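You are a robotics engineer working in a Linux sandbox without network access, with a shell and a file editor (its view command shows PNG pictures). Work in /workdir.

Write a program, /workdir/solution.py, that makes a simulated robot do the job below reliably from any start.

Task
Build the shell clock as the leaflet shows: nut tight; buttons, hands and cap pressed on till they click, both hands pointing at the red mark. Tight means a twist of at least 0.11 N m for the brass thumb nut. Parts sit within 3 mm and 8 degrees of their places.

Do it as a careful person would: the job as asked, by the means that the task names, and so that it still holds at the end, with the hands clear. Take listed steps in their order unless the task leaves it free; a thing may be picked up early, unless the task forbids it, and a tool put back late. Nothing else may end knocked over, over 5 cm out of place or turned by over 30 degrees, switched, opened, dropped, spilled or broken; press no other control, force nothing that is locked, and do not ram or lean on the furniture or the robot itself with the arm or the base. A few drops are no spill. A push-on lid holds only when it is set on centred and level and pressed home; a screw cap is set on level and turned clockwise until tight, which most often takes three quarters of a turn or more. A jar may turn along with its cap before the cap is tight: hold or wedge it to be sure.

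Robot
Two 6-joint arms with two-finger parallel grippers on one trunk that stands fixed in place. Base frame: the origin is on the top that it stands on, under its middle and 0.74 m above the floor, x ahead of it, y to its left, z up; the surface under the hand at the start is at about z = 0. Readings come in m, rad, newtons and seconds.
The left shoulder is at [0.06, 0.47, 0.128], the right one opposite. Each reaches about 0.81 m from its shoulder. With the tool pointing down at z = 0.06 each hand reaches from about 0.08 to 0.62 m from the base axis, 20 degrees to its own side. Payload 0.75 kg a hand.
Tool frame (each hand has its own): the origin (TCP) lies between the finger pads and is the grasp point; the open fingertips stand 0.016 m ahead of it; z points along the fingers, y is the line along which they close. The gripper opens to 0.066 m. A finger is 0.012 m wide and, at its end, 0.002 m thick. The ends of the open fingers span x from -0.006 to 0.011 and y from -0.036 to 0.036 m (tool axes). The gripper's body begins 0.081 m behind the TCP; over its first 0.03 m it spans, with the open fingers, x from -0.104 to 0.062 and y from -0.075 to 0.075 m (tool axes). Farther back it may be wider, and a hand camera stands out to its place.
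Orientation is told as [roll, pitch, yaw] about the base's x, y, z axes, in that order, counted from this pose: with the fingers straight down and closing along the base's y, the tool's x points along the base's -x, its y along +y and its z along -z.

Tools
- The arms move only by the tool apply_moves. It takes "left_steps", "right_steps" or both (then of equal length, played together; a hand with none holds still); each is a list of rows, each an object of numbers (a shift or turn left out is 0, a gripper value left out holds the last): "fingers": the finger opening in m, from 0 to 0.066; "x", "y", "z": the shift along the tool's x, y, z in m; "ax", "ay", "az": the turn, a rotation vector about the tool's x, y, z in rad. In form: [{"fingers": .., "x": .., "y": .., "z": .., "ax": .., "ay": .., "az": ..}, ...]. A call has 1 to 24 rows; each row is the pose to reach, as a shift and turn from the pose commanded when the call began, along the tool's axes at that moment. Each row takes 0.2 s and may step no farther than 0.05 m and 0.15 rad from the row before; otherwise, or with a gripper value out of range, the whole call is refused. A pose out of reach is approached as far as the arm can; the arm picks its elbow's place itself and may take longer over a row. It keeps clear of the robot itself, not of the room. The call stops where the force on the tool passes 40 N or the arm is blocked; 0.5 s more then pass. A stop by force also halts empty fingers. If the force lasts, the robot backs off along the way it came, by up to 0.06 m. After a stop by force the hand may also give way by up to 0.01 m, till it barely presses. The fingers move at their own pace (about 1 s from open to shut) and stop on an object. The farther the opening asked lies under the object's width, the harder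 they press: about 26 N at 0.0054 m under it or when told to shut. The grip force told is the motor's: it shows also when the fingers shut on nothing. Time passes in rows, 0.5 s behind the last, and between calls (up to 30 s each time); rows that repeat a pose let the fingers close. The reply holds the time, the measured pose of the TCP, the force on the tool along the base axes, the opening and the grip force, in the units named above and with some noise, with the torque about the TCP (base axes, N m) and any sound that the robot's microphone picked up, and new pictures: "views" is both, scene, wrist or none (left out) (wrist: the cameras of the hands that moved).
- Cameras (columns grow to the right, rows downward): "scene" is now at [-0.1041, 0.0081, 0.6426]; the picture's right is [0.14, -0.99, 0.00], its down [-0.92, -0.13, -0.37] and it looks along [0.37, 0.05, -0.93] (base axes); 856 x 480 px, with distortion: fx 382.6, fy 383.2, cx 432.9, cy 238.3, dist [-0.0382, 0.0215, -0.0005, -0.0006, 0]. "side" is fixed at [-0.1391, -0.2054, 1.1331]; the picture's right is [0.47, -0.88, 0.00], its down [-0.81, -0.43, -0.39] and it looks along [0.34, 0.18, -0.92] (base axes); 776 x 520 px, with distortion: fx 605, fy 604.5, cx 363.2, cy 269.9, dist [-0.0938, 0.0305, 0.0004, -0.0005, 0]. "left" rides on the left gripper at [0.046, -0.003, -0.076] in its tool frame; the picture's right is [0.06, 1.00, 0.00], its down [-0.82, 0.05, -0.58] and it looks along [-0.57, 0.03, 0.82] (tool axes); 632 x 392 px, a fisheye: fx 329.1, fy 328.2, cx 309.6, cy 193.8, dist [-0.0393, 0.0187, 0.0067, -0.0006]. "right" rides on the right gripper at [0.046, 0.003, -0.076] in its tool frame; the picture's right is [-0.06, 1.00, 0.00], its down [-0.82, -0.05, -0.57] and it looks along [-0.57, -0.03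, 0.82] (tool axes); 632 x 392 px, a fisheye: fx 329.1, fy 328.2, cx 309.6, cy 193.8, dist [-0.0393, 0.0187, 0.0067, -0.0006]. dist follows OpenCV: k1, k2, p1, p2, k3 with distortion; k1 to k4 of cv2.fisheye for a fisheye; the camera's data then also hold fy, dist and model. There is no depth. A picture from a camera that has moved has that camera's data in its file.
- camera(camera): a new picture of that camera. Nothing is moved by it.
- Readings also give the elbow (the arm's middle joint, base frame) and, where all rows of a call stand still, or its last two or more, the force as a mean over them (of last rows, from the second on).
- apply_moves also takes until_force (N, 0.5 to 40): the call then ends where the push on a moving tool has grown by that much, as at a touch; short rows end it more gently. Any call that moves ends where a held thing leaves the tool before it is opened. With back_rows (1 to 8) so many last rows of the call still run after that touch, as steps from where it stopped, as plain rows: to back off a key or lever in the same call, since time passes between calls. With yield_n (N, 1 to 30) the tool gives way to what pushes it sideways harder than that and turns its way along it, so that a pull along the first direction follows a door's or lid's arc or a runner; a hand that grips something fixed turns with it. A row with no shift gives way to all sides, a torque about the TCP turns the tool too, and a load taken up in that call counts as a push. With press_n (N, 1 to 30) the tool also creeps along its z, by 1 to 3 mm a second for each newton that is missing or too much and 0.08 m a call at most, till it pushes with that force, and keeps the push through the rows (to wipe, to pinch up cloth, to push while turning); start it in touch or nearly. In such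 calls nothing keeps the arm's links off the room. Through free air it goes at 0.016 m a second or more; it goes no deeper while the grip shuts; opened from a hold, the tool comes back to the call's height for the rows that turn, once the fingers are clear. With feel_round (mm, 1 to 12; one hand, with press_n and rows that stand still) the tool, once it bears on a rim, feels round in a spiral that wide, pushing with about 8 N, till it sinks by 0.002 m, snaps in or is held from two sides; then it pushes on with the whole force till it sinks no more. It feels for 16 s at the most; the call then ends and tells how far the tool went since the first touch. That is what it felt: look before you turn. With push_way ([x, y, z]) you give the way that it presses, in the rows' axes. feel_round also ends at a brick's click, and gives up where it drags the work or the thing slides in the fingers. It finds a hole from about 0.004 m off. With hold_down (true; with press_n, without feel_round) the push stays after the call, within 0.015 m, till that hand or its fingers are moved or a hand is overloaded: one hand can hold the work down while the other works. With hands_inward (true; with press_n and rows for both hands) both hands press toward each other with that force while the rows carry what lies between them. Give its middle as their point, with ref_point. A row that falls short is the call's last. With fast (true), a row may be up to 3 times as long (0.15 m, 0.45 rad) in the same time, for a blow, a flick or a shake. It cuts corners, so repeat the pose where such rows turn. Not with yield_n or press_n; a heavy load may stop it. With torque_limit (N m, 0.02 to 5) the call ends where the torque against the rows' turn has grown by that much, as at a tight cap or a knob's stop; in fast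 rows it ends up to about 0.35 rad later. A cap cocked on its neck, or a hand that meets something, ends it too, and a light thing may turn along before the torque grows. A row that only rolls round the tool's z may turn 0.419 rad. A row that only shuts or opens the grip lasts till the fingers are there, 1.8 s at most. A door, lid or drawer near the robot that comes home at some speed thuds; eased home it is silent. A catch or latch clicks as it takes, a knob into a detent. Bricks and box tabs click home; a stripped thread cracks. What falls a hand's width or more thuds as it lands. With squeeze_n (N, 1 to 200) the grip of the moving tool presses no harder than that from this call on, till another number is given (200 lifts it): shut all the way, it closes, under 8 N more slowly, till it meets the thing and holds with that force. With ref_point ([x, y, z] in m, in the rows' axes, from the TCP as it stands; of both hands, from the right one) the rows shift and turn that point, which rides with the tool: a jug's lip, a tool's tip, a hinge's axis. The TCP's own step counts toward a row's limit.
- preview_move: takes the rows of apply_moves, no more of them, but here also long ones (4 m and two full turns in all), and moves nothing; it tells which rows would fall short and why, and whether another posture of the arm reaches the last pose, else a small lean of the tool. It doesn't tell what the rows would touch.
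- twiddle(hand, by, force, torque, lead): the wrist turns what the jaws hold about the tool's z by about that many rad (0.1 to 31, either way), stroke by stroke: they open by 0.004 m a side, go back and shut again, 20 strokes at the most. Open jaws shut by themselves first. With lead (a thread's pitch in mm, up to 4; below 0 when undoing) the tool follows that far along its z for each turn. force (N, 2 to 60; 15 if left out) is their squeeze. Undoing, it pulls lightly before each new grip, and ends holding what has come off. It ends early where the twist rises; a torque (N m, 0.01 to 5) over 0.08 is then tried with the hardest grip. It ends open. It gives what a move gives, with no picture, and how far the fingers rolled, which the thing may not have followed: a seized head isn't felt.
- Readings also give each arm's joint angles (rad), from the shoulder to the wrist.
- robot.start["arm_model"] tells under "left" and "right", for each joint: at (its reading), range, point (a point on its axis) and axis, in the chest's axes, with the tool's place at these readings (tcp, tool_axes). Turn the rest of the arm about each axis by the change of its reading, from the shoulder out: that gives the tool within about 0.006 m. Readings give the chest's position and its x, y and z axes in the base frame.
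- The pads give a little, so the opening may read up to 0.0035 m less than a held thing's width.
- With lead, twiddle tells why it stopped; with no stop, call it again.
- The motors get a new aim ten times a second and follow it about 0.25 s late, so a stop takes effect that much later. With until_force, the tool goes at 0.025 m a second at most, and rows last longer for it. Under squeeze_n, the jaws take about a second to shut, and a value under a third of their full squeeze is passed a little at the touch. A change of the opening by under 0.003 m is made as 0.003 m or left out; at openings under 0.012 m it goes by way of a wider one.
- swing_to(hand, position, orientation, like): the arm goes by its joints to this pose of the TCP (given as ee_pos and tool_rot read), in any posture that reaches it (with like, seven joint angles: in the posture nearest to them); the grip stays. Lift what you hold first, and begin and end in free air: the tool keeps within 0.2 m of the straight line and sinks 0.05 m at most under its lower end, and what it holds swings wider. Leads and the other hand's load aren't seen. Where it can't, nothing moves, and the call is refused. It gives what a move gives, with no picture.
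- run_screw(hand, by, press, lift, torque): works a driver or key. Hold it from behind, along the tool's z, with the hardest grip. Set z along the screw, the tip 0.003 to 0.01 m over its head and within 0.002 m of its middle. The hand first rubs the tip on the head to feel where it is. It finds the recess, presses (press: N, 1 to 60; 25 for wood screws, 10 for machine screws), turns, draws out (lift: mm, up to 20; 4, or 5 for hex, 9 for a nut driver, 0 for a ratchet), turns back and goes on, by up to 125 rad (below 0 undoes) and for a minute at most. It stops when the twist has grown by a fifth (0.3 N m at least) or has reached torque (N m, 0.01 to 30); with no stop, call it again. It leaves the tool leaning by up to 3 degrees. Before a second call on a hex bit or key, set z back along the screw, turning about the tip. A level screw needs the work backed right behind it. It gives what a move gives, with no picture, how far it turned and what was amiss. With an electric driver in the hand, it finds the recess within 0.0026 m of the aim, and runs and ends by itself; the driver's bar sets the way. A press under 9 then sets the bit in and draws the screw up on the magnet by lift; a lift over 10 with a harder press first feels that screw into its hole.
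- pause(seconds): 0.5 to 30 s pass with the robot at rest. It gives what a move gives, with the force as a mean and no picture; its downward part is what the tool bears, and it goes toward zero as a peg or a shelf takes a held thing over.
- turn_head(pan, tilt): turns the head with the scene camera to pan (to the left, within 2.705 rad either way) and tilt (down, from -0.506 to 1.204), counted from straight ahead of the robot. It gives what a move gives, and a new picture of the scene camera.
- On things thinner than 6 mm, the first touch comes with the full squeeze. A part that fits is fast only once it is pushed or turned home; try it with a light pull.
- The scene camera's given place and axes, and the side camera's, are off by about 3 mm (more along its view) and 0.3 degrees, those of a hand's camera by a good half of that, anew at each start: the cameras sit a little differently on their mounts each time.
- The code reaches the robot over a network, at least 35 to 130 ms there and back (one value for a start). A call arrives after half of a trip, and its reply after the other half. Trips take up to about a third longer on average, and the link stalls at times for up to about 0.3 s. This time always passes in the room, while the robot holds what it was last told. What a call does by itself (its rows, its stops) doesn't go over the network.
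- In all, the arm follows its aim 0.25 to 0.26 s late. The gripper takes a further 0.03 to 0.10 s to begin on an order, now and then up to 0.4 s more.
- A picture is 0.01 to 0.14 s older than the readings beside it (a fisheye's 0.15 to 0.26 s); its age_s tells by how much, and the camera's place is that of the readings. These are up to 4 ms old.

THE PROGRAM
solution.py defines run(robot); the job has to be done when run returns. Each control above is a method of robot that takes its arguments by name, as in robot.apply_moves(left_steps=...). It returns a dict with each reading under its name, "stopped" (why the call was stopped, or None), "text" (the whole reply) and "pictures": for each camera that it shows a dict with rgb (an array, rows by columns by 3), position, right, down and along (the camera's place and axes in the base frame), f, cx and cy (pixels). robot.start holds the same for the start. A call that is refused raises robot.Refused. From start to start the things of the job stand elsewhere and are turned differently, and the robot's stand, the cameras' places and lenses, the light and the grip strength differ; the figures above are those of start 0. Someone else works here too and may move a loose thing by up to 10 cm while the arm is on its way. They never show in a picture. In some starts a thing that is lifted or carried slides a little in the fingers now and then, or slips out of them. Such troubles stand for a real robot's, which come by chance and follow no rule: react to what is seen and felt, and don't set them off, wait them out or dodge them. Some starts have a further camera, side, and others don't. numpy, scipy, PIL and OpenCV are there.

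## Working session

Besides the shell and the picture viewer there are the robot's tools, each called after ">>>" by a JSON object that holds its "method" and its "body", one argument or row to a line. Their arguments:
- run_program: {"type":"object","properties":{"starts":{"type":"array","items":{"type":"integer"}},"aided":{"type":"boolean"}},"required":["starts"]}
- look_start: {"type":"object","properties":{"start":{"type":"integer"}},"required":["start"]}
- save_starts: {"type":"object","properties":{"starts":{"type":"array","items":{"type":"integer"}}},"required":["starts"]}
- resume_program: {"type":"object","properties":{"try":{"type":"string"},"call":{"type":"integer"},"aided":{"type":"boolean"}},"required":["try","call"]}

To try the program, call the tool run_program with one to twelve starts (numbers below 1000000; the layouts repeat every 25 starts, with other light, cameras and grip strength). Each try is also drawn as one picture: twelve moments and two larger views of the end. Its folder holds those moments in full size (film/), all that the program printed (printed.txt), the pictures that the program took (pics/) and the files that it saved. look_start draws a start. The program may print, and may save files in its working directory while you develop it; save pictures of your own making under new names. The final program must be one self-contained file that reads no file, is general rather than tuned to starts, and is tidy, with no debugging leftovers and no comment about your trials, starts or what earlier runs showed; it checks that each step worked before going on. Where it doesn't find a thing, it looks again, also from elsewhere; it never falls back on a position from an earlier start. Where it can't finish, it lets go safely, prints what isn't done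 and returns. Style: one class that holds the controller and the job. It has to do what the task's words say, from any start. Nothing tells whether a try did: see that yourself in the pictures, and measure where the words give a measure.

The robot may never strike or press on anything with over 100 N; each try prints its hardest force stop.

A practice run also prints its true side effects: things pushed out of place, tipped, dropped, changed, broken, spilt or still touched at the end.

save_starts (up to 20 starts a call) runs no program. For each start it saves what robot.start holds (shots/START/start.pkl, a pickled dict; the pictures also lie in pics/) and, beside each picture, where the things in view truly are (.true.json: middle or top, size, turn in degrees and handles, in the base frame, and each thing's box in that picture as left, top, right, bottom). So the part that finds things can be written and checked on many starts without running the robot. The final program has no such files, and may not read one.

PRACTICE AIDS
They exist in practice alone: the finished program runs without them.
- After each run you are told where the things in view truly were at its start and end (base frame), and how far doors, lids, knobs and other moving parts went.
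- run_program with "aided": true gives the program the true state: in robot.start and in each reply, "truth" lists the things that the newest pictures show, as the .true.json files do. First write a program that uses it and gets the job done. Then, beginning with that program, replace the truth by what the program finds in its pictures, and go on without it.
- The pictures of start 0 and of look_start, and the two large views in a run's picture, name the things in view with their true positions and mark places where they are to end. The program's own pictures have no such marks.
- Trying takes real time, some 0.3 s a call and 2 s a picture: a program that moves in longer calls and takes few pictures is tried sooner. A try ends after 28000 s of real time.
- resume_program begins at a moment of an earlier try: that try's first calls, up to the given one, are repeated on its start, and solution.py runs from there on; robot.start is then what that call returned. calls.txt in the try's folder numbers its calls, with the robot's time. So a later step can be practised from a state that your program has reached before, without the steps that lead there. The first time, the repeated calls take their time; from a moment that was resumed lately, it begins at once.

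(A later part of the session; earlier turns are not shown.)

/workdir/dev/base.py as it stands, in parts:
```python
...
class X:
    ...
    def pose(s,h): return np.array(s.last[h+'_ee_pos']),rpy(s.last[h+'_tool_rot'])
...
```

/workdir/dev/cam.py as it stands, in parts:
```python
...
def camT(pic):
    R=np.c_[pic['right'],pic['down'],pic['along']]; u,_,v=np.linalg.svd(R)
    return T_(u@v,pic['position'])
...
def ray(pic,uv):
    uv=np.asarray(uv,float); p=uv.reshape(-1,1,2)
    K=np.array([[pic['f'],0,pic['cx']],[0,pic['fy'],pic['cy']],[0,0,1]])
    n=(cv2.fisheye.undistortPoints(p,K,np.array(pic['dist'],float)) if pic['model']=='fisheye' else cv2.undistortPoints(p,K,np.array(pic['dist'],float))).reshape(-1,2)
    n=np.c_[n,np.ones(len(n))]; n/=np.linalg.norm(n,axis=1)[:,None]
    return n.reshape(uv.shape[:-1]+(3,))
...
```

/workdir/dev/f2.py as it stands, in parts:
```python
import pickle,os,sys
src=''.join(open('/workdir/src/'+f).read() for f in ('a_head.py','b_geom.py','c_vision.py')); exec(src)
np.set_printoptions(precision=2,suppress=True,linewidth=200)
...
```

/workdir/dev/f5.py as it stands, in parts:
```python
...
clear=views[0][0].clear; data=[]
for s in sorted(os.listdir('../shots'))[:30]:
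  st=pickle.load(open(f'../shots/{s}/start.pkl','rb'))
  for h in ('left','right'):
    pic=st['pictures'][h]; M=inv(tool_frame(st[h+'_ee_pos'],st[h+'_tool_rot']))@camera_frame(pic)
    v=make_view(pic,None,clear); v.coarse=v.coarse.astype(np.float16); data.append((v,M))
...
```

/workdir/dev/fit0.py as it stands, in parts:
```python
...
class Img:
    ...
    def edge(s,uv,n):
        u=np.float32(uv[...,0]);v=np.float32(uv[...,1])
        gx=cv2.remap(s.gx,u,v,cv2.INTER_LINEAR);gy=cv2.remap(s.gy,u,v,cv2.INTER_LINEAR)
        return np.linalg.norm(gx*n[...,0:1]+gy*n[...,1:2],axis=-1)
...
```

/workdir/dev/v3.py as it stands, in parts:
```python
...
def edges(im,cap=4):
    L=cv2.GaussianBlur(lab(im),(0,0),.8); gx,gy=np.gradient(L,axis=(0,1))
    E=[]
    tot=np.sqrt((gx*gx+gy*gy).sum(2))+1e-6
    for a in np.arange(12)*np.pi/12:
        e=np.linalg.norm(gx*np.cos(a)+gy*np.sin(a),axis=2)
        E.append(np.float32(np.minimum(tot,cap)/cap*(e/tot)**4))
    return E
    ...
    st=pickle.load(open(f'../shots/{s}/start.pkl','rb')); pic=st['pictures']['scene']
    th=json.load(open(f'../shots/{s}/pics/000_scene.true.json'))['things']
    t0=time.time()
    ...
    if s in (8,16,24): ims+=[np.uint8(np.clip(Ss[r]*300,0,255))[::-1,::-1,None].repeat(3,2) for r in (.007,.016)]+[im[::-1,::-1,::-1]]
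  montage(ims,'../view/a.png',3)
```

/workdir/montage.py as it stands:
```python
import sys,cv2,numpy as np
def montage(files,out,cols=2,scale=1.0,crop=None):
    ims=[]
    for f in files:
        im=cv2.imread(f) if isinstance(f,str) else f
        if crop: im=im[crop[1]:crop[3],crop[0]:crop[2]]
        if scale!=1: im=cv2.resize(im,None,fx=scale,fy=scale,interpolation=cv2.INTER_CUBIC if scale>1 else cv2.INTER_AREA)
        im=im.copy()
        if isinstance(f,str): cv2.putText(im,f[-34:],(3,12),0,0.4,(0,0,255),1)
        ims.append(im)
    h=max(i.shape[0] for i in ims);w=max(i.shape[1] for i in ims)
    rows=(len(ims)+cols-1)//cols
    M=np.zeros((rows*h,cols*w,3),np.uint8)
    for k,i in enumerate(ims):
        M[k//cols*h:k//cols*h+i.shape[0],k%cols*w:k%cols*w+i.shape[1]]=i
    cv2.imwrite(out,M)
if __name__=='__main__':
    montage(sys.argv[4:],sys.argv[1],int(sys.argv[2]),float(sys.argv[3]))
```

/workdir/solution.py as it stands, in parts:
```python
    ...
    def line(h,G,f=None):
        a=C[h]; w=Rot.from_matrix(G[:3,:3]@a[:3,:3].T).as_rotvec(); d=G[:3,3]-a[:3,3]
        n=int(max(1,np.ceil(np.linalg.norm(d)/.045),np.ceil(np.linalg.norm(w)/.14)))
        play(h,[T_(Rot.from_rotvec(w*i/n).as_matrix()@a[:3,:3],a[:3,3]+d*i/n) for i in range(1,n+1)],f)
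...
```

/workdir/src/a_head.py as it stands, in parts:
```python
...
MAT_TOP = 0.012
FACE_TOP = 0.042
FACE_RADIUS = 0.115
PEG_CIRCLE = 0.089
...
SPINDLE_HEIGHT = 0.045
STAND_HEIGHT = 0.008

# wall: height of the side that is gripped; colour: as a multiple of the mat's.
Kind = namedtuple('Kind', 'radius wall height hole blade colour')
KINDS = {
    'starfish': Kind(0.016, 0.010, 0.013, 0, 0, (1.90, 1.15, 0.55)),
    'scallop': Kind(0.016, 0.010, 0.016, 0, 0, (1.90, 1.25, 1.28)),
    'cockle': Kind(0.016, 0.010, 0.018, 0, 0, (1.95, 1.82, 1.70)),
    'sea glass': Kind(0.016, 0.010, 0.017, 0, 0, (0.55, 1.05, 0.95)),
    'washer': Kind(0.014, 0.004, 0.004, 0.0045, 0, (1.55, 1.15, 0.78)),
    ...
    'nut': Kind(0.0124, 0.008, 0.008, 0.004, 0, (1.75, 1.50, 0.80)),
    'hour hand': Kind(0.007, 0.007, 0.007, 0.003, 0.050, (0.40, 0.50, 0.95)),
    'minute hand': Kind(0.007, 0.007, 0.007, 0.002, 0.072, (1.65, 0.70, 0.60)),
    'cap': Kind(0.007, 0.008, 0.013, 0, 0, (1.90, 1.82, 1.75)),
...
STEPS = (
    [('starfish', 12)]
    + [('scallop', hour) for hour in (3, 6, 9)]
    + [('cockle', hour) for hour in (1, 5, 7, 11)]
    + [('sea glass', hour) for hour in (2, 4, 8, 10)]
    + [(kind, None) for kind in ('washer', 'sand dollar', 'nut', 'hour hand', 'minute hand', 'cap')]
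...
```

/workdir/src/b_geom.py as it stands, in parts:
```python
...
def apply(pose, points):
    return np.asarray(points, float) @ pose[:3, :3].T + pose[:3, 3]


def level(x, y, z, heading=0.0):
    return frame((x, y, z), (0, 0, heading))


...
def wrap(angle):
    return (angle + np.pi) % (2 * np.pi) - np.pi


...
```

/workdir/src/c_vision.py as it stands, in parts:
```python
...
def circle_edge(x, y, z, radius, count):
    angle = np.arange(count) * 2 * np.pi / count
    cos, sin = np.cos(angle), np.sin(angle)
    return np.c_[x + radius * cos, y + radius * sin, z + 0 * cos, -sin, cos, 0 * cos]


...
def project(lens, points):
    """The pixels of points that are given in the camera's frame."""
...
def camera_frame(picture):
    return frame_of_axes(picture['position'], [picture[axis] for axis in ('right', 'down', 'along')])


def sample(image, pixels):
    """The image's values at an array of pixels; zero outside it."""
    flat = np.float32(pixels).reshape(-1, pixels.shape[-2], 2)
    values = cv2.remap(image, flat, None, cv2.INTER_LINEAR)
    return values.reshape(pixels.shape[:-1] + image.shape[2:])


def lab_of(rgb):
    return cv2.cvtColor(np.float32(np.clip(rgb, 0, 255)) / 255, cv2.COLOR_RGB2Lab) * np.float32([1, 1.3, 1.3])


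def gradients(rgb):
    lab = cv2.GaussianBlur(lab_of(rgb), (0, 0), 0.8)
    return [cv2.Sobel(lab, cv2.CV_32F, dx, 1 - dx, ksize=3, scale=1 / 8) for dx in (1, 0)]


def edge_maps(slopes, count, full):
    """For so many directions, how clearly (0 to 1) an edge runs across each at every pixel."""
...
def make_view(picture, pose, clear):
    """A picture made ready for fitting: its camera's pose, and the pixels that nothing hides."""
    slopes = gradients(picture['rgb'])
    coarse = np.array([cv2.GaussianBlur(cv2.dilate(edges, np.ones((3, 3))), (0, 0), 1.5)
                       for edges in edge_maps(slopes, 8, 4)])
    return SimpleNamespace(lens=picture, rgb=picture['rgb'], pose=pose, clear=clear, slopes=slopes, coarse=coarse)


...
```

```bash
cd /workdir/src; python - <<'E'
s=open('a_head.py').read()
a=s.index("PAD = "); 
s=s[:a]+'''PAD = np.array([0.0033, 0, 0.016])                          # middle of the fingertips' edge
# A finger's silhouette as its camera sees it, y counted outward from the pad.
FINGER = np.array([[20.3, 18.4, -35.6], [8.3, 2.5, 16], [8.7, -0.2, 16], [-1.3, -0.2, 16],
                   [-3.5, -0.2, 3.6], [-6.4, -0.2, -13.7], [-13.2, -0.2, -54]]) / 1000

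'''
open('a_head.py','w').write(s)
E
cat > d_top.py <<'E'

# ---------------------------------------------------------------- the table from above

MAP_STEP = 0.002


def top_view(view, height):
    """The picture redrawn as a map of the level plane at this height."""
    x, y = np.meshgrid(np.arange(-0.08, 0.62, MAP_STEP), np.arange(-0.66, 0.66, MAP_STEP), indexing='ij')
    pixels = project(view.lens, apply(inv(view.pose), np.dstack([x, y, 0 * x + height])))
    rgb, seen = sample(view.rgb, pixels), sample(view.clear, pixels) > 0.99
    return SimpleNamespace(x=x, y=y, rgb=np.float32(rgb), seen=seen, edges=edge_maps(gradients(rgb), 12, 4) * seen)


def ring_scores(plan, radius):
    """For each place on the map, the share of a circle around it that lies on an edge."""
    total = 0
    for k in range(24):
        shift = -radius / MAP_STEP * np.array([np.cos(k * np.pi / 12), np.sin(k * np.pi / 12)])
        total = total + cv2.warpAffine(plan.edges[k % 12], np.c_[np.eye(2), shift], plan.x.shape[::-1])
    return total / 24


def distances(plan, place):
    return np.hypot(plan.x - place[0], plan.y - place[1])


def find_face(view):
    """The face's x, y and the heading of its red mark, which lies opposite the painted sea."""
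    plan = top_view(view, FACE_TOP)
    scores = ring_scores(plan, FACE_RADIUS)
    best = scores.argmax()
    if scores.flat[best] < 0.7:
        return None
    x, y = plan.x.flat[best], plan.y.flat[best]
    away = distances(plan, (x, y))
    blue = (plan.rgb[..., 2] - plan.rgb[..., 0]) / (plan.rgb[..., 2] + 1)
    inside = (away < PEG_CIRCLE - 0.02) & (away > 0.03) & plan.seen
    sea = np.clip(blue - np.percentile(blue[inside], 40) - 0.06, 0, 0.15) * inside
    if sea.sum() < 5:
        return None
    return np.array([x, y, np.arctan2(np.sum(sea * (y - plan.y)), np.sum(sea * (x - plan.x)))])


def find_mat(view, face):
    """The mat's lowest and highest x and y: the grey-blue patch that the face stands on."""
    plan = top_view(view, MAT_TOP)
    away = distances(plan, face)
    rgb = cv2.GaussianBlur(plan.rgb, (0, 0), 0.7) + 1
    around = (away > FACE_RADIUS + 0.01) & (away < FACE_RADIUS + 0.05) & (rgb[..., 2] > 0.85 * rgb[..., 0])
    if not around.any():
        return None
    ratio = np.log(rgb / np.median(rgb[around], 0))
    alike = (np.ptp(ratio, axis=2) < 0.13) & (ratio.mean(2) < 0.3) & (ratio.mean(2) > -0.6)
    patches = ndimage.label(ndimage.binary_opening(alike, np.ones((5, 5))))[0]
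    shares = np.bincount(patches[around], minlength=2)[1:] / around.sum()
    mat = np.isin(patches, 1 + np.flatnonzero(shares > 0.1)) | (away < FACE_RADIUS)
    rows = plan.x[mat.sum(1) > 0.45 * mat.sum(1).max(), 0]
    columns = plan.y[0, mat.sum(0) > 0.25 * mat.sum(0).max()]
    border = 0.007
    return np.array([[rows[0] - border, columns[0] - border], [rows[-1] + border, columns[-1] + border]])


def colours_at(view, points):
    """The colours of points in the base frame, and which of them are seen."""
    pixels = project(view.lens, apply(inv(view.pose), points))
    return np.float32(sample(view.rgb, pixels)), sample(view.clear, pixels) > 0.99


def colour_misses(colours, kind, grey):
    """How far each colour is from a kind's, under whatever likely light suits it best."""
    gains = np.geomspace(0.5 if kind == 'nut' else 0.7, 1.5, 12)
    lit = lab_of(gains[None, :, None] * grey * KINDS[kind].colour)
    return norm(lab_of(colours.reshape(-1, 1, 3)) - lit, axis=2).min(1).reshape(colours.shape[:-1])


def look_of(view, kind, pose, grey):
    """How far the part at this pose is from its kind's colour, and the way that its blade points."""
    part = KINDS[kind]
    if part.blade:
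        rays = np.array([circle_edge(0, 0, 0.002, radius, 120)[:, :3] for radius in np.linspace(0.011, 0.032, 8)])
        colours, seen = colours_at(view, apply(pose, rays))
        misses = np.where(seen, np.minimum(colour_misses(colours, kind, grey), 50), 35).mean(0)
        misses = ndimage.gaussian_filter1d(misses, 1.5, mode='wrap')
        return 0.6 * misses.min(), misses.argmin() * 2 * np.pi / 120
    radii = np.linspace(part.hole + 0.002 if part.hole else 0, (0.75 if part.hole else 0.5) * part.radius, 4)
    colours, seen = colours_at(view, apply(pose, np.vstack([circle_edge(0, 0, 0.8 * part.height, radius, 12)[:, :3]
                                                           for radius in radii])))
    if not seen.any():
        return np.inf, 0.0
    return float(colour_misses(colours[seen].mean(0), kind, grey)), 0.0


def find_parts(view, wanted, allowed, grey):
    """Match the wanted parts to the round things on the map, by their size, hole and colour.

    Round things that match no part are listed too, with no kind.
    """
    height = MAT_TOP + 0.009
    plan = top_view(view, height)
    rings = {radius: ring_scores(plan, radius) for radius in {part.radius for part in KINDS.values()}}
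    free = allowed(plan.x, plan.y) & plan.seen
    light = plan.rgb.mean(2)
    holes = np.clip(5 * (1 - ndimage.minimum_filter(light, 3) / (cv2.blur(light, (9, 9)) + 1)), 0, 1)
    things = []
    for smallest, largest in ((0.02, 0.03), (0.01, 0.02), (0, 0.01)):
        kinds = [kind for kind in wanted if smallest < KINDS[kind].radius < largest]
        scores = np.max([ring for radius, ring in rings.items() if smallest < radius < largest], 0)
        peaks = np.argwhere((scores == ndimage.maximum_filter(scores, 9)) & (scores > 0.52) & free)
        spots = [SimpleNamespace(place=np.array([plan.x[i, j], plan.y[i, j]]), cell=(i, j)) for i, j in peaks]
        costs = np.full((len(kinds), len(spots) + len(kinds)), 4.0)
        headings = np.zeros(costs.shape)
        for row, kind in enumerate(kinds):
            part = KINDS[kind]
            for column, spot in enumerate(spots):
                miss, headings[row, column] = look_of(view, kind, level(*spot.place, height - 0.6 * part.height), grey)
                costs[row, column] = (miss / 10 + 4 * (1 - rings[part.radius][spot.cell])
                                      + (not part.blade) * abs(holes[spot.cell] - (part.hole > 0)))
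        matches = {column: row for row, column in zip(*linear_sum_assignment(costs))}
        for column, spot in enumerate(spots):
            row = matches.get(column)
            if row is not None:
                things.append(SimpleNamespace(kind=kinds[row], place=spot.place, heading=headings[row, column],
                                              radius=KINDS[kinds[row]].radius, doubt=costs[row, column]))
            elif scores[spot.cell] > 0.75:
                things.append(SimpleNamespace(kind=None, place=spot.place, heading=0.0, radius=0.8 * largest, doubt=9))
            else:
                continue
            free &= distances(plan, spot.place) > things[-1].radius + 0.004
    return things

E
cd ../dev; cat > ld.py <<'E'
import pickle,os,sys,json,time,glob
exec(''.join(open(f).read() for f in sorted(glob.glob('/workdir/src/[a-d]_*.py'))))
np.set_printoptions(precision=3,suppress=True,linewidth=200)
sys.path.insert(0,'/workdir'); from montage import montage
def tname(n):
    for k in ('starfish','scallop','cockle','sea glass','washer','sand dollar','nut','face'):
        if k in n: return k
E
cat > s1.py <<'E'
exec(open('ld.py').read())
ims=[]
for s in sorted(map(int,os.listdir('../shots'))):
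    st=pickle.load(open(f'../shots/{s}/start.pkl','rb')); pic=st['pictures']['scene']; t0=time.time()
    th=json.load(open(f'../shots/{s}/pics/000_scene.true.json'))['things']
    v=make_view(pic,camera_frame(pic),np.ones(pic['rgb'].shape[:2],np.float32))
    face=find_face(v); mat=find_mat(v,face); f=[t for t in th if 'face' in t['name']][0]
    g=np.array([[x,y,MAT_TOP] for x in np.linspace(*mat[:,0],12)[1:-1] for y in np.linspace(*mat[:,1],24)[1:-1] if np.hypot(x-face[0],y-face[1])>.13])
    c,seen=colours_at(v,g); grey=np.median(c[seen],0)
    mid=mat[:,1].mean()
    def allowed(x,y):
        return (np.hypot(x-face[0],y-face[1])>.118)&~((x>mat[1,0]+.01)&(abs(y-mid+.02)<.27))&(np.hypot(x,y)>.05)&(np.hypot(x-.06,abs(y)-.47)>.1)&(x>0)
    things=find_parts(v,[k for k,h in STEPS],allowed,grey)
    bad=[];worst={}
    for t in th:
        k=tname(t['name'])
        if k=='face': continue
        m=[x for x in things if norm(x.place-t['centre'][:2])<.018]
        if not m or m[0].kind!=k: bad.append((k,m[0].kind if m else '-',t['centre'][:2]))
        else: worst[k]=max(worst.get(k,0),m[0].doubt)
    print(s,round(np.degrees(wrap(face[2]-np.radians(f['yaw']+90)))),mat[0],mat[1]-mat[0],' '.join('%s %.1f'%(k[:6],d) for k,d in worst.items()),'|',' '.join('%s %.1f'%(x.kind[:3],x.doubt) for x in things if x.kind in('cap','hour hand','minute hand')),'unk',[x.place.round(2).tolist() for x in things if x.kind is None],bad or '',round(time.time()-t0,1))
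    im=np.uint8(top_view(v,.021).rgb)[...,::-1].copy()
    px=lambda p:(int((p[1]+.66)/.002),int((p[0]+.08)/.002))
    cv2.rectangle(im,px(mat[0]),px(mat[1]),(0,0,255))
    for x in things:
        if x.kind in('cap','hour hand','minute hand'):
            cv2.circle(im,px(x.place),7,{'c':(0,0,0),'h':(255,0,0),'m':(0,0,255)}[x.kind[0]])
            if x.kind!='cap': cv2.line(im,px(x.place),px(x.place+.05*np.array([np.cos(x.heading),np.sin(x.heading)])),(0,255,0))
    im=im[::-1,::-1][30:300,290:].copy(); cv2.putText(im,str(s),(3,14),0,.5,(0,0,255)); ims.append(im)
montage(ims[:25],'../view/a.png',5)
E
python s1.py
```

```text
0 0 [ 0.081 -0.375] [0.336 0.734] washer 0.4 sand d 0.1 starfi 1.9 scallo 0.9 cockle 0.4 sea gl 1.5 nut 0.8 | hou 2.2 cap 0.2 min 2.5 unk [[0.27, -0.29]]  0.6
1 0 [ 0.181 -0.327] [0.336 0.736] washer 0.2 sand d 0.2 starfi 0.8 scallo 1.0 cockle 0.7 sea gl 1.8 nut 1.1 | hou 2.7 cap 0.9 min 2.5 unk [[0.38, -0.23]]  0.5
2 0 [ 0.133 -0.331] [0.338 0.742] washer 0.4 sand d 0.4 starfi 1.5 scallo 0.5 cockle 0.6 sea gl 1.8 nut 0.9 | hou 2.3 cap 0.6 min 2.2 unk [[0.35, -0.25]]  0.4
3 0 [ 0.179 -0.417] [0.336 0.738] washer 0.3 sand d 0.2 starfi 1.5 scallo 1.1 cockle 0.5 sea gl 2.1 nut 0.5 | hou 3.5 cap 0.4 min 1.7 unk [[0.07, -0.11]]  0.4
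4 1 [ 0.175 -0.419] [0.334 0.732] washer 0.3 sand d 0.2 starfi 1.0 scallo 0.9 cockle 0.7 sea gl 1.3 nut 1.0 | hou 2.0 cap 0.3 min 2.4 unk [[0.42, -0.29], [0.52, 0.04]]  0.4
5 1 [ 0.183 -0.431] [0.34  0.744] washer 0.4 sand d 0.6 starfi 1.3 scallo 1.1 cockle 0.5 sea gl 1.5 nut 1.6 | hou 2.8 cap 0.5 min 3.1 unk [[0.42, -0.32]]  0.4
6 0 [ 0.175 -0.373] [0.332 0.732] washer 0.5 sand d 0.2 starfi 1.1 scallo 1.2 cockle 0.6 sea gl 1.9 nut 0.7 | hou 2.4 cap 1.2 min 3.2 unk [[0.34, -0.3]]  0.4
7 0 [ 0.135 -0.377] [0.336 0.738] washer 0.2 sand d 0.1 starfi 1.1 scallo 1.0 cockle 1.0 sea gl 1.8 nut 0.8 | hou 2.4 cap 0.5 min 1.9 unk []  0.5
8 0 [ 0.133 -0.383] [0.342 0.748] washer 0.5 sand d 0.6 starfi 1.4 scallo 1.1 cockle 0.9 sea gl 1.6 nut 1.1 | min 3.7 hou 1.9 cap 0.7 unk [[0.33, -0.25]] [('cockle', '-', [0.512, 0.263])] 0.4
9 0 [ 0.173 -0.419] [0.336 0.736] washer 0.3 sand d 0.1 starfi 1.2 scallo 1.1 cockle 0.8 sea gl 1.4 nut 1.5 | hou 3.0 cap 0.5 min 2.6 unk [[0.36, -0.35]]  0.5
10 0 [ 0.129 -0.377] [0.334 0.736] washer 0.4 sand d 0.7 starfi 0.7 scallo 1.1 cockle 0.6 sea gl 1.8 nut 1.5 | hou 2.2 cap 1.6 min 2.0 unk [] [('cockle', '-', [0.487, 0.248])] 0.4
11 0 [ 0.127 -0.329] [0.34 0.74] washer 0.3 sand d 0.5 starfi 2.0 scallo 0.7 cockle 0.6 sea gl 1.6 nut 1.2 | hou 2.0 cap 0.7 min 1.8 unk []  0.4
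12 0 [ 0.131 -0.369] [0.336 0.738] washer 0.5 sand d 0.1 starfi 1.2 scallo 1.1 cockle 0.7 sea gl 1.8 nut 0.3 | hou 2.0 cap 0.5 min 2.5 unk [[0.36, -0.19]]  0.4
13 1 [ 0.179 -0.429] [0.34 0.74] washer 0.5 sand d 0.1 starfi 2.5 scallo 0.9 cockle 0.4 sea gl 1.5 nut 0.7 | hou 3.0 min 2.7 cap 1.6 unk [[0.38, -0.33]]  0.5
14 0 [ 0.181 -0.531] [0.334 0.738] washer 0.2 sand d 0.7 starfi 1.3 scallo 1.2 cockle 0.9 sea gl 1.9 nut 2.0 | hou 2.1 cap 0.9 min 2.3 unk []  0.4
15 0 [ 0.131 -0.375] [0.334 0.736] washer 0.4 sand d 0.2 starfi 1.1 scallo 0.8 cockle 0.6 sea gl 1.1 nut 1.1 | hou 2.1 min 1.7 cap 0.6 unk []  0.5
16 1 [ 0.127 -0.431] [0.34  0.738] washer 0.1 sand d 0.3 starfi 2.9 scallo 1.2 cockle 0.5 sea gl 2.4 nut 0.4 | hou 2.0 cap 1.3 min 1.6 unk []  0.5
17 -2 [ 0.175 -0.329] [0.338 0.738] washer 0.9 sand d 0.1 starfi 1.8 scallo 1.1 cockle 0.6 sea gl 1.3 nut 1.0 | hou 2.6 cap 1.5 min 2.2 unk []  0.5
18 0 [ 0.181 -0.473] [0.34  0.742] washer 0.5 sand d 0.2 starfi 1.2 scallo 0.7 cockle 0.4 sea gl 1.1 nut 0.5 | hou 2.7 cap 0.5 min 1.9 unk [] [('scallop', '-', [0.522, 0.251])] 0.4
19 0 [ 0.129 -0.375] [0.336 0.736] washer 0.4 sand d 0.6 starfi 1.6 scallo 1.2 cockle 0.9 sea gl 1.4 nut 1.1 | hou 1.8 cap 0.7 min 2.7 unk [[0.36, -0.24]]  0.4
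20 -5 [ 0.179 -0.433] [0.34  0.746] washer 0.4 sand d 0.2 starfi 2.3 scallo 1.1 cockle 1.1 sea gl 2.1 nut 0.4 | hou 2.7 cap 1.2 min 1.6 unk []  0.4
21 0 [ 0.179 -0.417] [0.336 0.734] washer 0.5 sand d 0.1 starfi 1.4 scallo 0.8 cockle 0.5 sea gl 1.4 nut 1.3 | hou 2.6 cap 0.2 min 1.8 unk []  0.4
22 3 [ 0.131 -0.377] [0.34  0.744] washer 0.6 sand d 0.2 starfi 2.2 scallo 1.3 cockle 0.4 sea gl 1.8 nut 0.8 | hou 2.2 cap 0.4 min 2.1 unk [[0.32, -0.27]]  0.4
23 0 [ 0.123 -0.373] [0.338 0.742] washer 0.2 sand d 0.2 starfi 1.2 scallo 0.7 cockle 0.5 sea gl 1.7 nut 0.6 | hou 2.5 cap 0.3 min 2.4 unk [[0.31, -0.28]]  0.4
24 0 [ 0.079 -0.377] [0.336 0.738] washer 0.3 sand d 0.5 starfi 1.5 scallo 1.1 cockle 0.9 sea gl 1.5 nut 1.0 | hou 2.1 cap 1.3 min 3.5 unk [[0.29, -0.29], [0.48, -0.31]]  0.5
25 0 [ 0.081 -0.373] [0.338 0.74 ] washer 0.2 sand d 0.1 starfi 1.3 scallo 1.3 cockle 0.6 sea gl 1.7 nut 0.8 | hou 1.9 cap 0.3 min 2.6 unk [[0.27, -0.29]]  0.4
26 0 [ 0.181 -0.323] [0.34  0.744] washer 0.3 sand d 0.1 starfi 0.9 scallo 0.6 cockle 0.7 sea gl 1.2 nut 1.2 | hou 2.6 cap 1.1 min 1.7 unk []  0.4
27 0 [ 0.127 -0.329] [0.34  0.744] washer 0.2 sand d 0.1 starfi 1.6 scallo 0.8 cockle 0.5 sea gl 1.5 nut 0.9 | hou 3.7 cap 0.5 min 2.5 unk [[0.07, -0.14], [0.34, -0.24]]  0.4
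28 0 [ 0.175 -0.417] [0.332 0.732] washer 0.5 sand d 0.4 starfi 1.2 scallo 1.4 cockle 0.7 sea gl 2.2 nut 1.4 | hou 2.6 min 3.2 cap 2.7 unk []  0.5
33 0 [ 0.131 -0.369] [0.332 0.732] washer 0.4 sand d 0.7 starfi 1.2 scallo 1.3 cockle 0.7 sea gl 2.1 nut 1.5 | hou 1.8 cap 0.7 min 1.5 unk [] [('cockle', '-', [0.512, 0.263])] 0.4
38 -1 [ 0.173 -0.421] [0.334 0.736] washer 0.3 sand d 0.7 starfi 1.9 scallo 1.6 cockle 0.8 sea gl 1.7 nut 1.4 | hou 2.4 min 2.8 cap 1.2 unk [[0.37, -0.33]]  0.4
39 -1 [ 0.179 -0.519] [0.334 0.734] washer 0.4 sand d 0.1 starfi 0.8 scallo 0.8 cockle 0.7 sea gl 1.6 nut 0.8 | hou 2.5 cap 0.5 min 1.8 unk []  0.4
58 0 [ 0.131 -0.369] [0.336 0.736] washer 0.4 sand d 0.2 starfi 1.6 scallo 1.9 cockle 0.6 sea gl 1.3 nut 0.6 | hou 2.0 cap 0.4 min 1.8 unk [] [('cockle', '-', [0.512, 0.264])] 0.4
108 1 [ 0.131 -0.379] [0.34 0.74] washer 0.5 sand d 0.4 starfi 1.6 scallo 1.2 cockle 0.4 sea gl 1.9 nut 1.0 | min 3.9 hou 2.2 cap 0.5 unk [[0.33, -0.25]] [('cockle', '-', [0.512, 0.263])] 0.5
1003 0 [ 0.179 -0.427] [0.334 0.736] washer 0.3 sand d 0.7 starfi 0.8 scallo 1.1 cockle 0.9 sea gl 2.1 nut 1.4 | hou 2.4 cap 0.8 min 2.1 unk []  0.4
1008 0 [ 0.125 -0.381] [0.338 0.742] washer 0.3 sand d 0.1 starfi 2.2 scallo 0.9 cockle 0.5 sea gl 1.1 nut 1.7 | hou 2.5 cap 0.2 min 1.4 unk [] [('cockle', '-', [0.512, 0.264])] 0.4
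```

View /workdir/view/a.png

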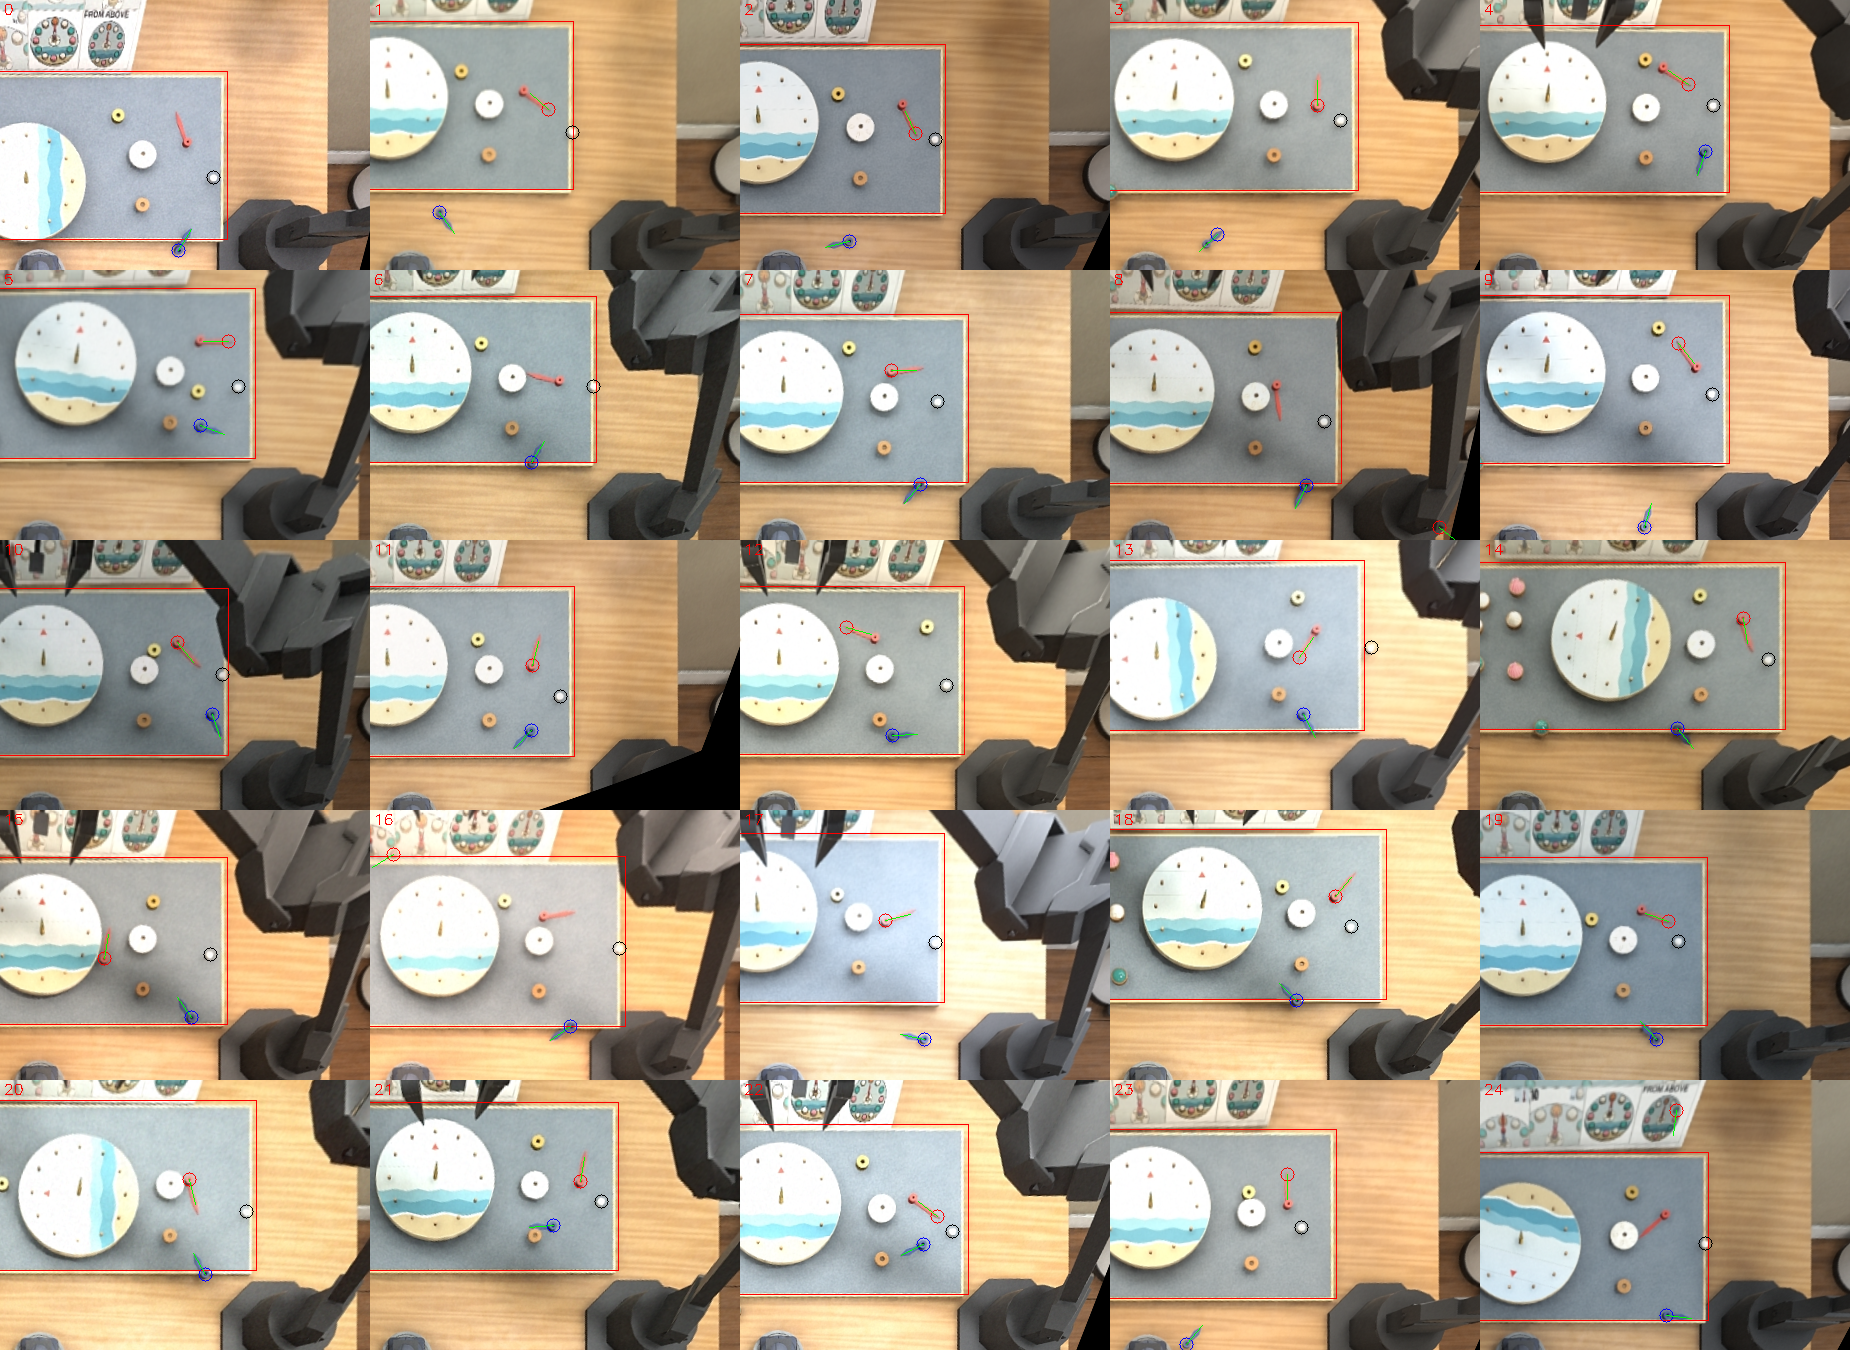

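```bash
cd /workdir; python - <<'E'
import cv2,os
from montage import montage
f=[f'shots/{s}/pics/000_side.png' for s in (0,25,24,2) if os.path.exists(f'shots/{s}/pics/000_side.png')]
print(f); montage(f[:2],'view/a.png',2)
E
```

```text
['shots/0/pics/000_side.png', 'shots/25/pics/000_side.png', 'shots/24/pics/000_side.png', 'shots/2/pics/000_side.png']
```

View /workdir/view/a.png

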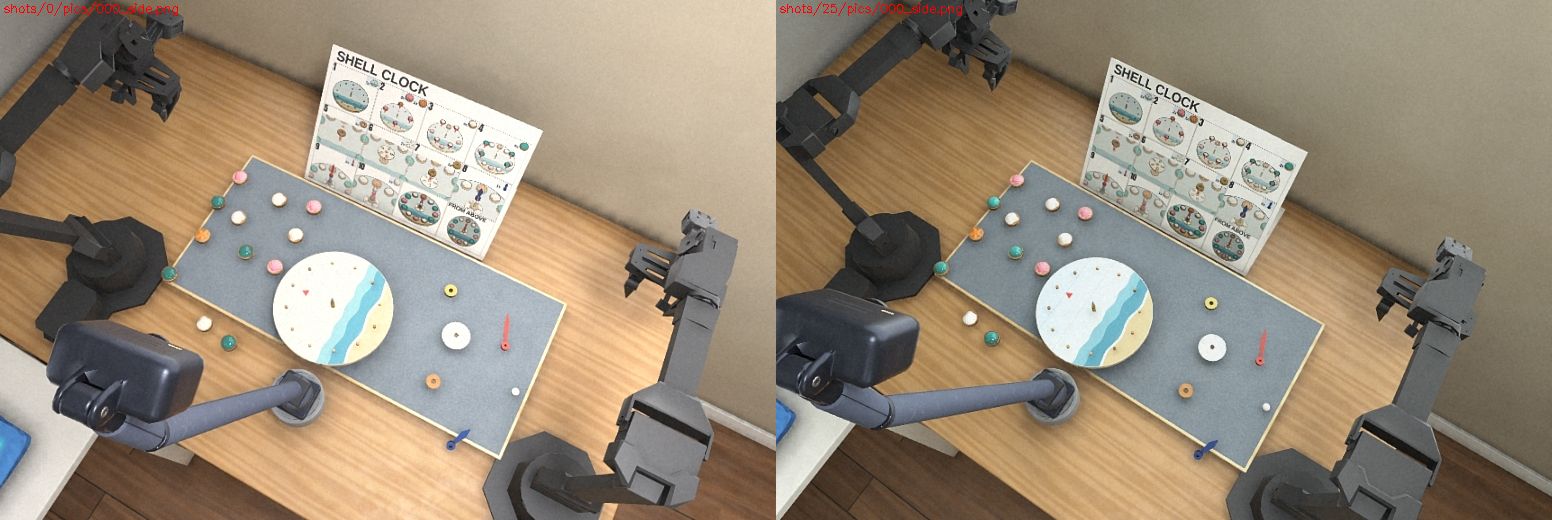

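```bash
cd /workdir/dev; python - <<'E'
from cam import *
st=pickle.load(open('../shots/0/start.pkl','rb')); pic=st['pictures']['side']; T=camT(pic)
def hit(uv,ax,val):
    d=T[:3,:3]@ray(pic,np.array(uv,float)); return T[:3,3]+d*(val-T[ax,3])/d[ax]
a=hit((305,177),2,0);b=hit((483,259),2,0);print(a,b,hit((333,44),1,a[1]),hit((543,130),1,b[1]))
print('mat',hit((250,156),2,.012),hit((567,305),2,.012),hit((500,459),2,.012))
print('mast',hit((297,397),2,.01),hit((325,397),2,.01),hit((165,436),1,0))
E
cd ../src; python - <<'E'
s=open('d_top.py').read()
s=s.replace("border = 0.007","border = 0.004")
s=s.replace("for radius in np.linspace(0.011, 0.032, 8)])","\n                         for radius in part.blade * np.linspace(0.35, 0.75, 8)])").replace("[:, :3] \n","[:, :3]\n")
s=s.replace("return 0.6 * misses.min()","return 0.4 * misses.min()")
s=s.replace('''def colour_misses(''','''def find_leaflet(view, mat):
    """The y of the middle of the leaflet: the wide stretch behind the mat that is not of wood."""
    ys = np.arange(-0.7, 0.7, 0.005)
    rows = np.array([[(mat[1, 0] + 0.01 + LEAFLET_LEAN * z, y, z) for y in ys] for z in np.linspace(0.01, 0.08, 8)])
    colours, _ = colours_at(view, rows)
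    warmth = np.median((colours[..., 0] - colours[..., 2]) / (colours[..., 0] + 1), 0)
    warmth = ndimage.uniform_filter1d(np.maximum(warmth, 0.1), int(LEAFLET_WIDTH / 0.005))
    return ys[np.argmin(warmth + (np.abs(ys - mat[:, 1].mean()) > 0.2))]


def colour_misses(''')
open('d_top.py','w').write(s)
s=open('a_head.py').read()
s=s.replace("STAND_HEIGHT = 0.008\n","STAND_HEIGHT = 0.008\nLEAFLET_WIDTH = 0.42\nLEAFLET_LEAN = 0.3\n")
open('a_head.py','w').write(s)
s=open('../dev/s1.py').read()
s=s.replace("mid=mat[:,1].mean()","mid=find_leaflet(v,mat); eye=v.pose[:3,3]")
s=s.replace("~((x>mat[1,0]+.01)&(abs(y-mid+.02)<.27))","~((x>mat[1,0]+.002)&(abs(eye[1]+(y-eye[1])*(mat[1,0]+.01-eye[0])/np.maximum(x-eye[0],.01)-mid)<.215))")
s=s.replace("mat[0],mat[1]-mat[0],","round(mid-mat[:,1].mean(),3),(mat[1]-mat[0]),")
s=s.replace("' '.join('%s %.1f'%(k[:6],d) for k,d in worst.items())","round(max(worst.values()),1)")
open('../dev/s1.py','w').write(s)
E
cd ../dev; python s1.py
```

```text
[0.4186 0.2355 0.    ] [ 0.4213 -0.1862  0.    ] [0.5677 0.2355 0.2625] [ 0.553  -0.1862  0.284 ]
mat [0.4028 0.3655 0.012 ] [ 0.4028 -0.3752  0.012 ] [ 0.069  -0.3735  0.012 ]
mast [-0.0044  0.0058  0.01  ] [ 0.0203 -0.0401  0.01  ] [-0.162  0.     0.539]
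0 0 0.033 [0.33  0.728] 2.0 | min 1.5 hou 2.8 cap 0.2 unk [[0.27, -0.29]]  0.6
1 0 -0.071 [0.33 0.73] 1.9 | hou 2.1 cap 1.0 min 2.5 unk [[0.38, -0.23]]  0.4
2 0 -0.005 [0.332 0.736] 1.8 | hou 1.7 cap 0.7 min 2.4 unk [[0.35, -0.25]]  0.4
3 0 -0.012 [0.33  0.732] 2.1 | hou 3.1 cap 0.4 min 1.7 unk [[0.07, -0.11]]  0.4
4 1 -0.012 [0.328 0.726] 1.3 | hou 1.6 cap 0.3 min 2.5 unk [[0.42, -0.29]]  0.4
5 1 -0.021 [0.334 0.738] 1.6 | hou 2.3 cap 0.5 min 2.8 unk [[0.42, -0.32]]  0.4
6 0 0.007 [0.326 0.726] 1.8 | hou 2.1 cap 1.2 min 2.9 unk [[0.34, -0.3]]  0.5
7 0 -0.012 [0.33  0.732] 1.8 | hou 1.9 cap 0.5 min 1.7 unk []  0.5
8 0 -0.026 [0.336 0.742] 1.6 | hou 1.5 min 2.9 cap 0.8 unk [[0.33, -0.25]] [('cockle', '-', [0.512, 0.263])] 0.5
9 0 -0.039 [0.33 0.73] 1.6 | hou 2.3 cap 0.5 min 2.6 unk [[0.36, -0.35]]  0.5
10 0 -0.196 [0.328 0.73 ] 1.8 | hou 1.8 cap 1.6 min 1.7 unk []  0.5
11 0 -0.006 [0.334 0.734] 2.0 | hou 1.6 cap 0.7 min 1.8 unk []  0.4
12 0 -0.095 [0.33  0.732] 1.8 | hou 1.7 cap 0.5 min 2.4 unk [[0.36, -0.19]]  0.4
13 1 0.014 [0.334 0.734] 2.5 | hou 2.3 min 2.6 cap 1.6 unk [[0.38, -0.33]]  0.5
14 0 0.007 [0.328 0.732] 2.1 | hou 1.9 cap 0.9 min 1.9 unk []  0.4
15 0 -0.038 [0.328 0.73 ] 1.1 | hou 1.8 min 1.6 cap 0.6 unk []  0.5
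16 1 -0.008 [0.334 0.732] 2.8 | hou 1.6 cap 1.3 min 1.7 unk []  0.5
17 -2 -0.01 [0.332 0.732] 1.8 | hou 2.0 cap 1.5 min 2.1 unk []  0.5
18 0 -0.023 [0.334 0.736] 1.2 | hou 2.2 cap 0.5 min 2.0 unk [] [('scallop', '-', [0.522, 0.251])] 0.4
19 0 -0.013 [0.33 0.73] 1.7 | hou 1.5 cap 0.7 min 2.6 unk [[0.36, -0.24]]  0.5
20 -5 -0.045 [0.334 0.74 ] 2.2 | hou 2.1 cap 1.2 min 1.3 unk []  0.4
21 0 0.04 [0.33  0.728] 1.4 | hou 2.1 cap 0.2 min 1.8 unk []  0.5
22 3 -0.01 [0.334 0.738] 2.2 | hou 1.8 cap 0.4 min 2.3 unk [[0.32, -0.27]]  0.5
23 0 -0.023 [0.332 0.736] 1.7 | hou 2.0 cap 0.3 min 2.4 unk [[0.31, -0.28]]  0.4
24 0 -0.107 [0.33  0.732] 1.6 | hou 1.8 min 3.0 cap 1.3 unk [[0.29, -0.29]]  0.4
25 0 0.033 [0.332 0.734] 1.7 | hou 1.5 cap 0.3 min 2.6 unk [[0.27, -0.29]]  0.5
26 0 -0.069 [0.334 0.738] 1.3 | hou 2.0 cap 1.1 min 1.4 unk []  0.5
27 0 -0.008 [0.334 0.738] 1.6 | hou 3.0 cap 0.5 min 2.6 unk [[0.07, -0.14], [0.34, -0.24]]  0.5
28 0 -0.084 [0.326 0.726] 2.2 | hou 2.1 min 2.7 cap 2.5 unk []  0.5
33 0 -0.027 [0.326 0.726] 2.1 | hou 1.5 cap 0.7 min 1.3 unk [] [('cockle', '-', [0.512, 0.263])] 0.4
38 -1 0.013 [0.328 0.73 ] 2.0 | hou 1.9 min 2.8 cap 1.1 unk [[0.37, -0.33]]  0.5
39 -1 0.007 [0.328 0.728] 1.6 | hou 2.2 cap 0.5 min 1.6 unk []  0.5
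58 0 -0.029 [0.33 0.73] 1.9 | hou 1.6 cap 0.4 min 1.4 unk [] [('cockle', '-', [0.512, 0.264])] 0.5
108 1 -0.026 [0.334 0.734] 1.9 | hou 1.8 min 3.1 cap 0.5 unk [[0.33, -0.25]] [('cockle', '-', [0.512, 0.263])] 0.5
1003 0 -0.011 [0.328 0.73 ] 2.1 | hou 1.9 cap 0.8 min 1.9 unk []  0.5
1008 0 -0.025 [0.332 0.736] 2.2 | hou 2.0 cap 0.2 min 1.3 unk [] [('cockle', '-', [0.512, 0.264])] 0.5
```

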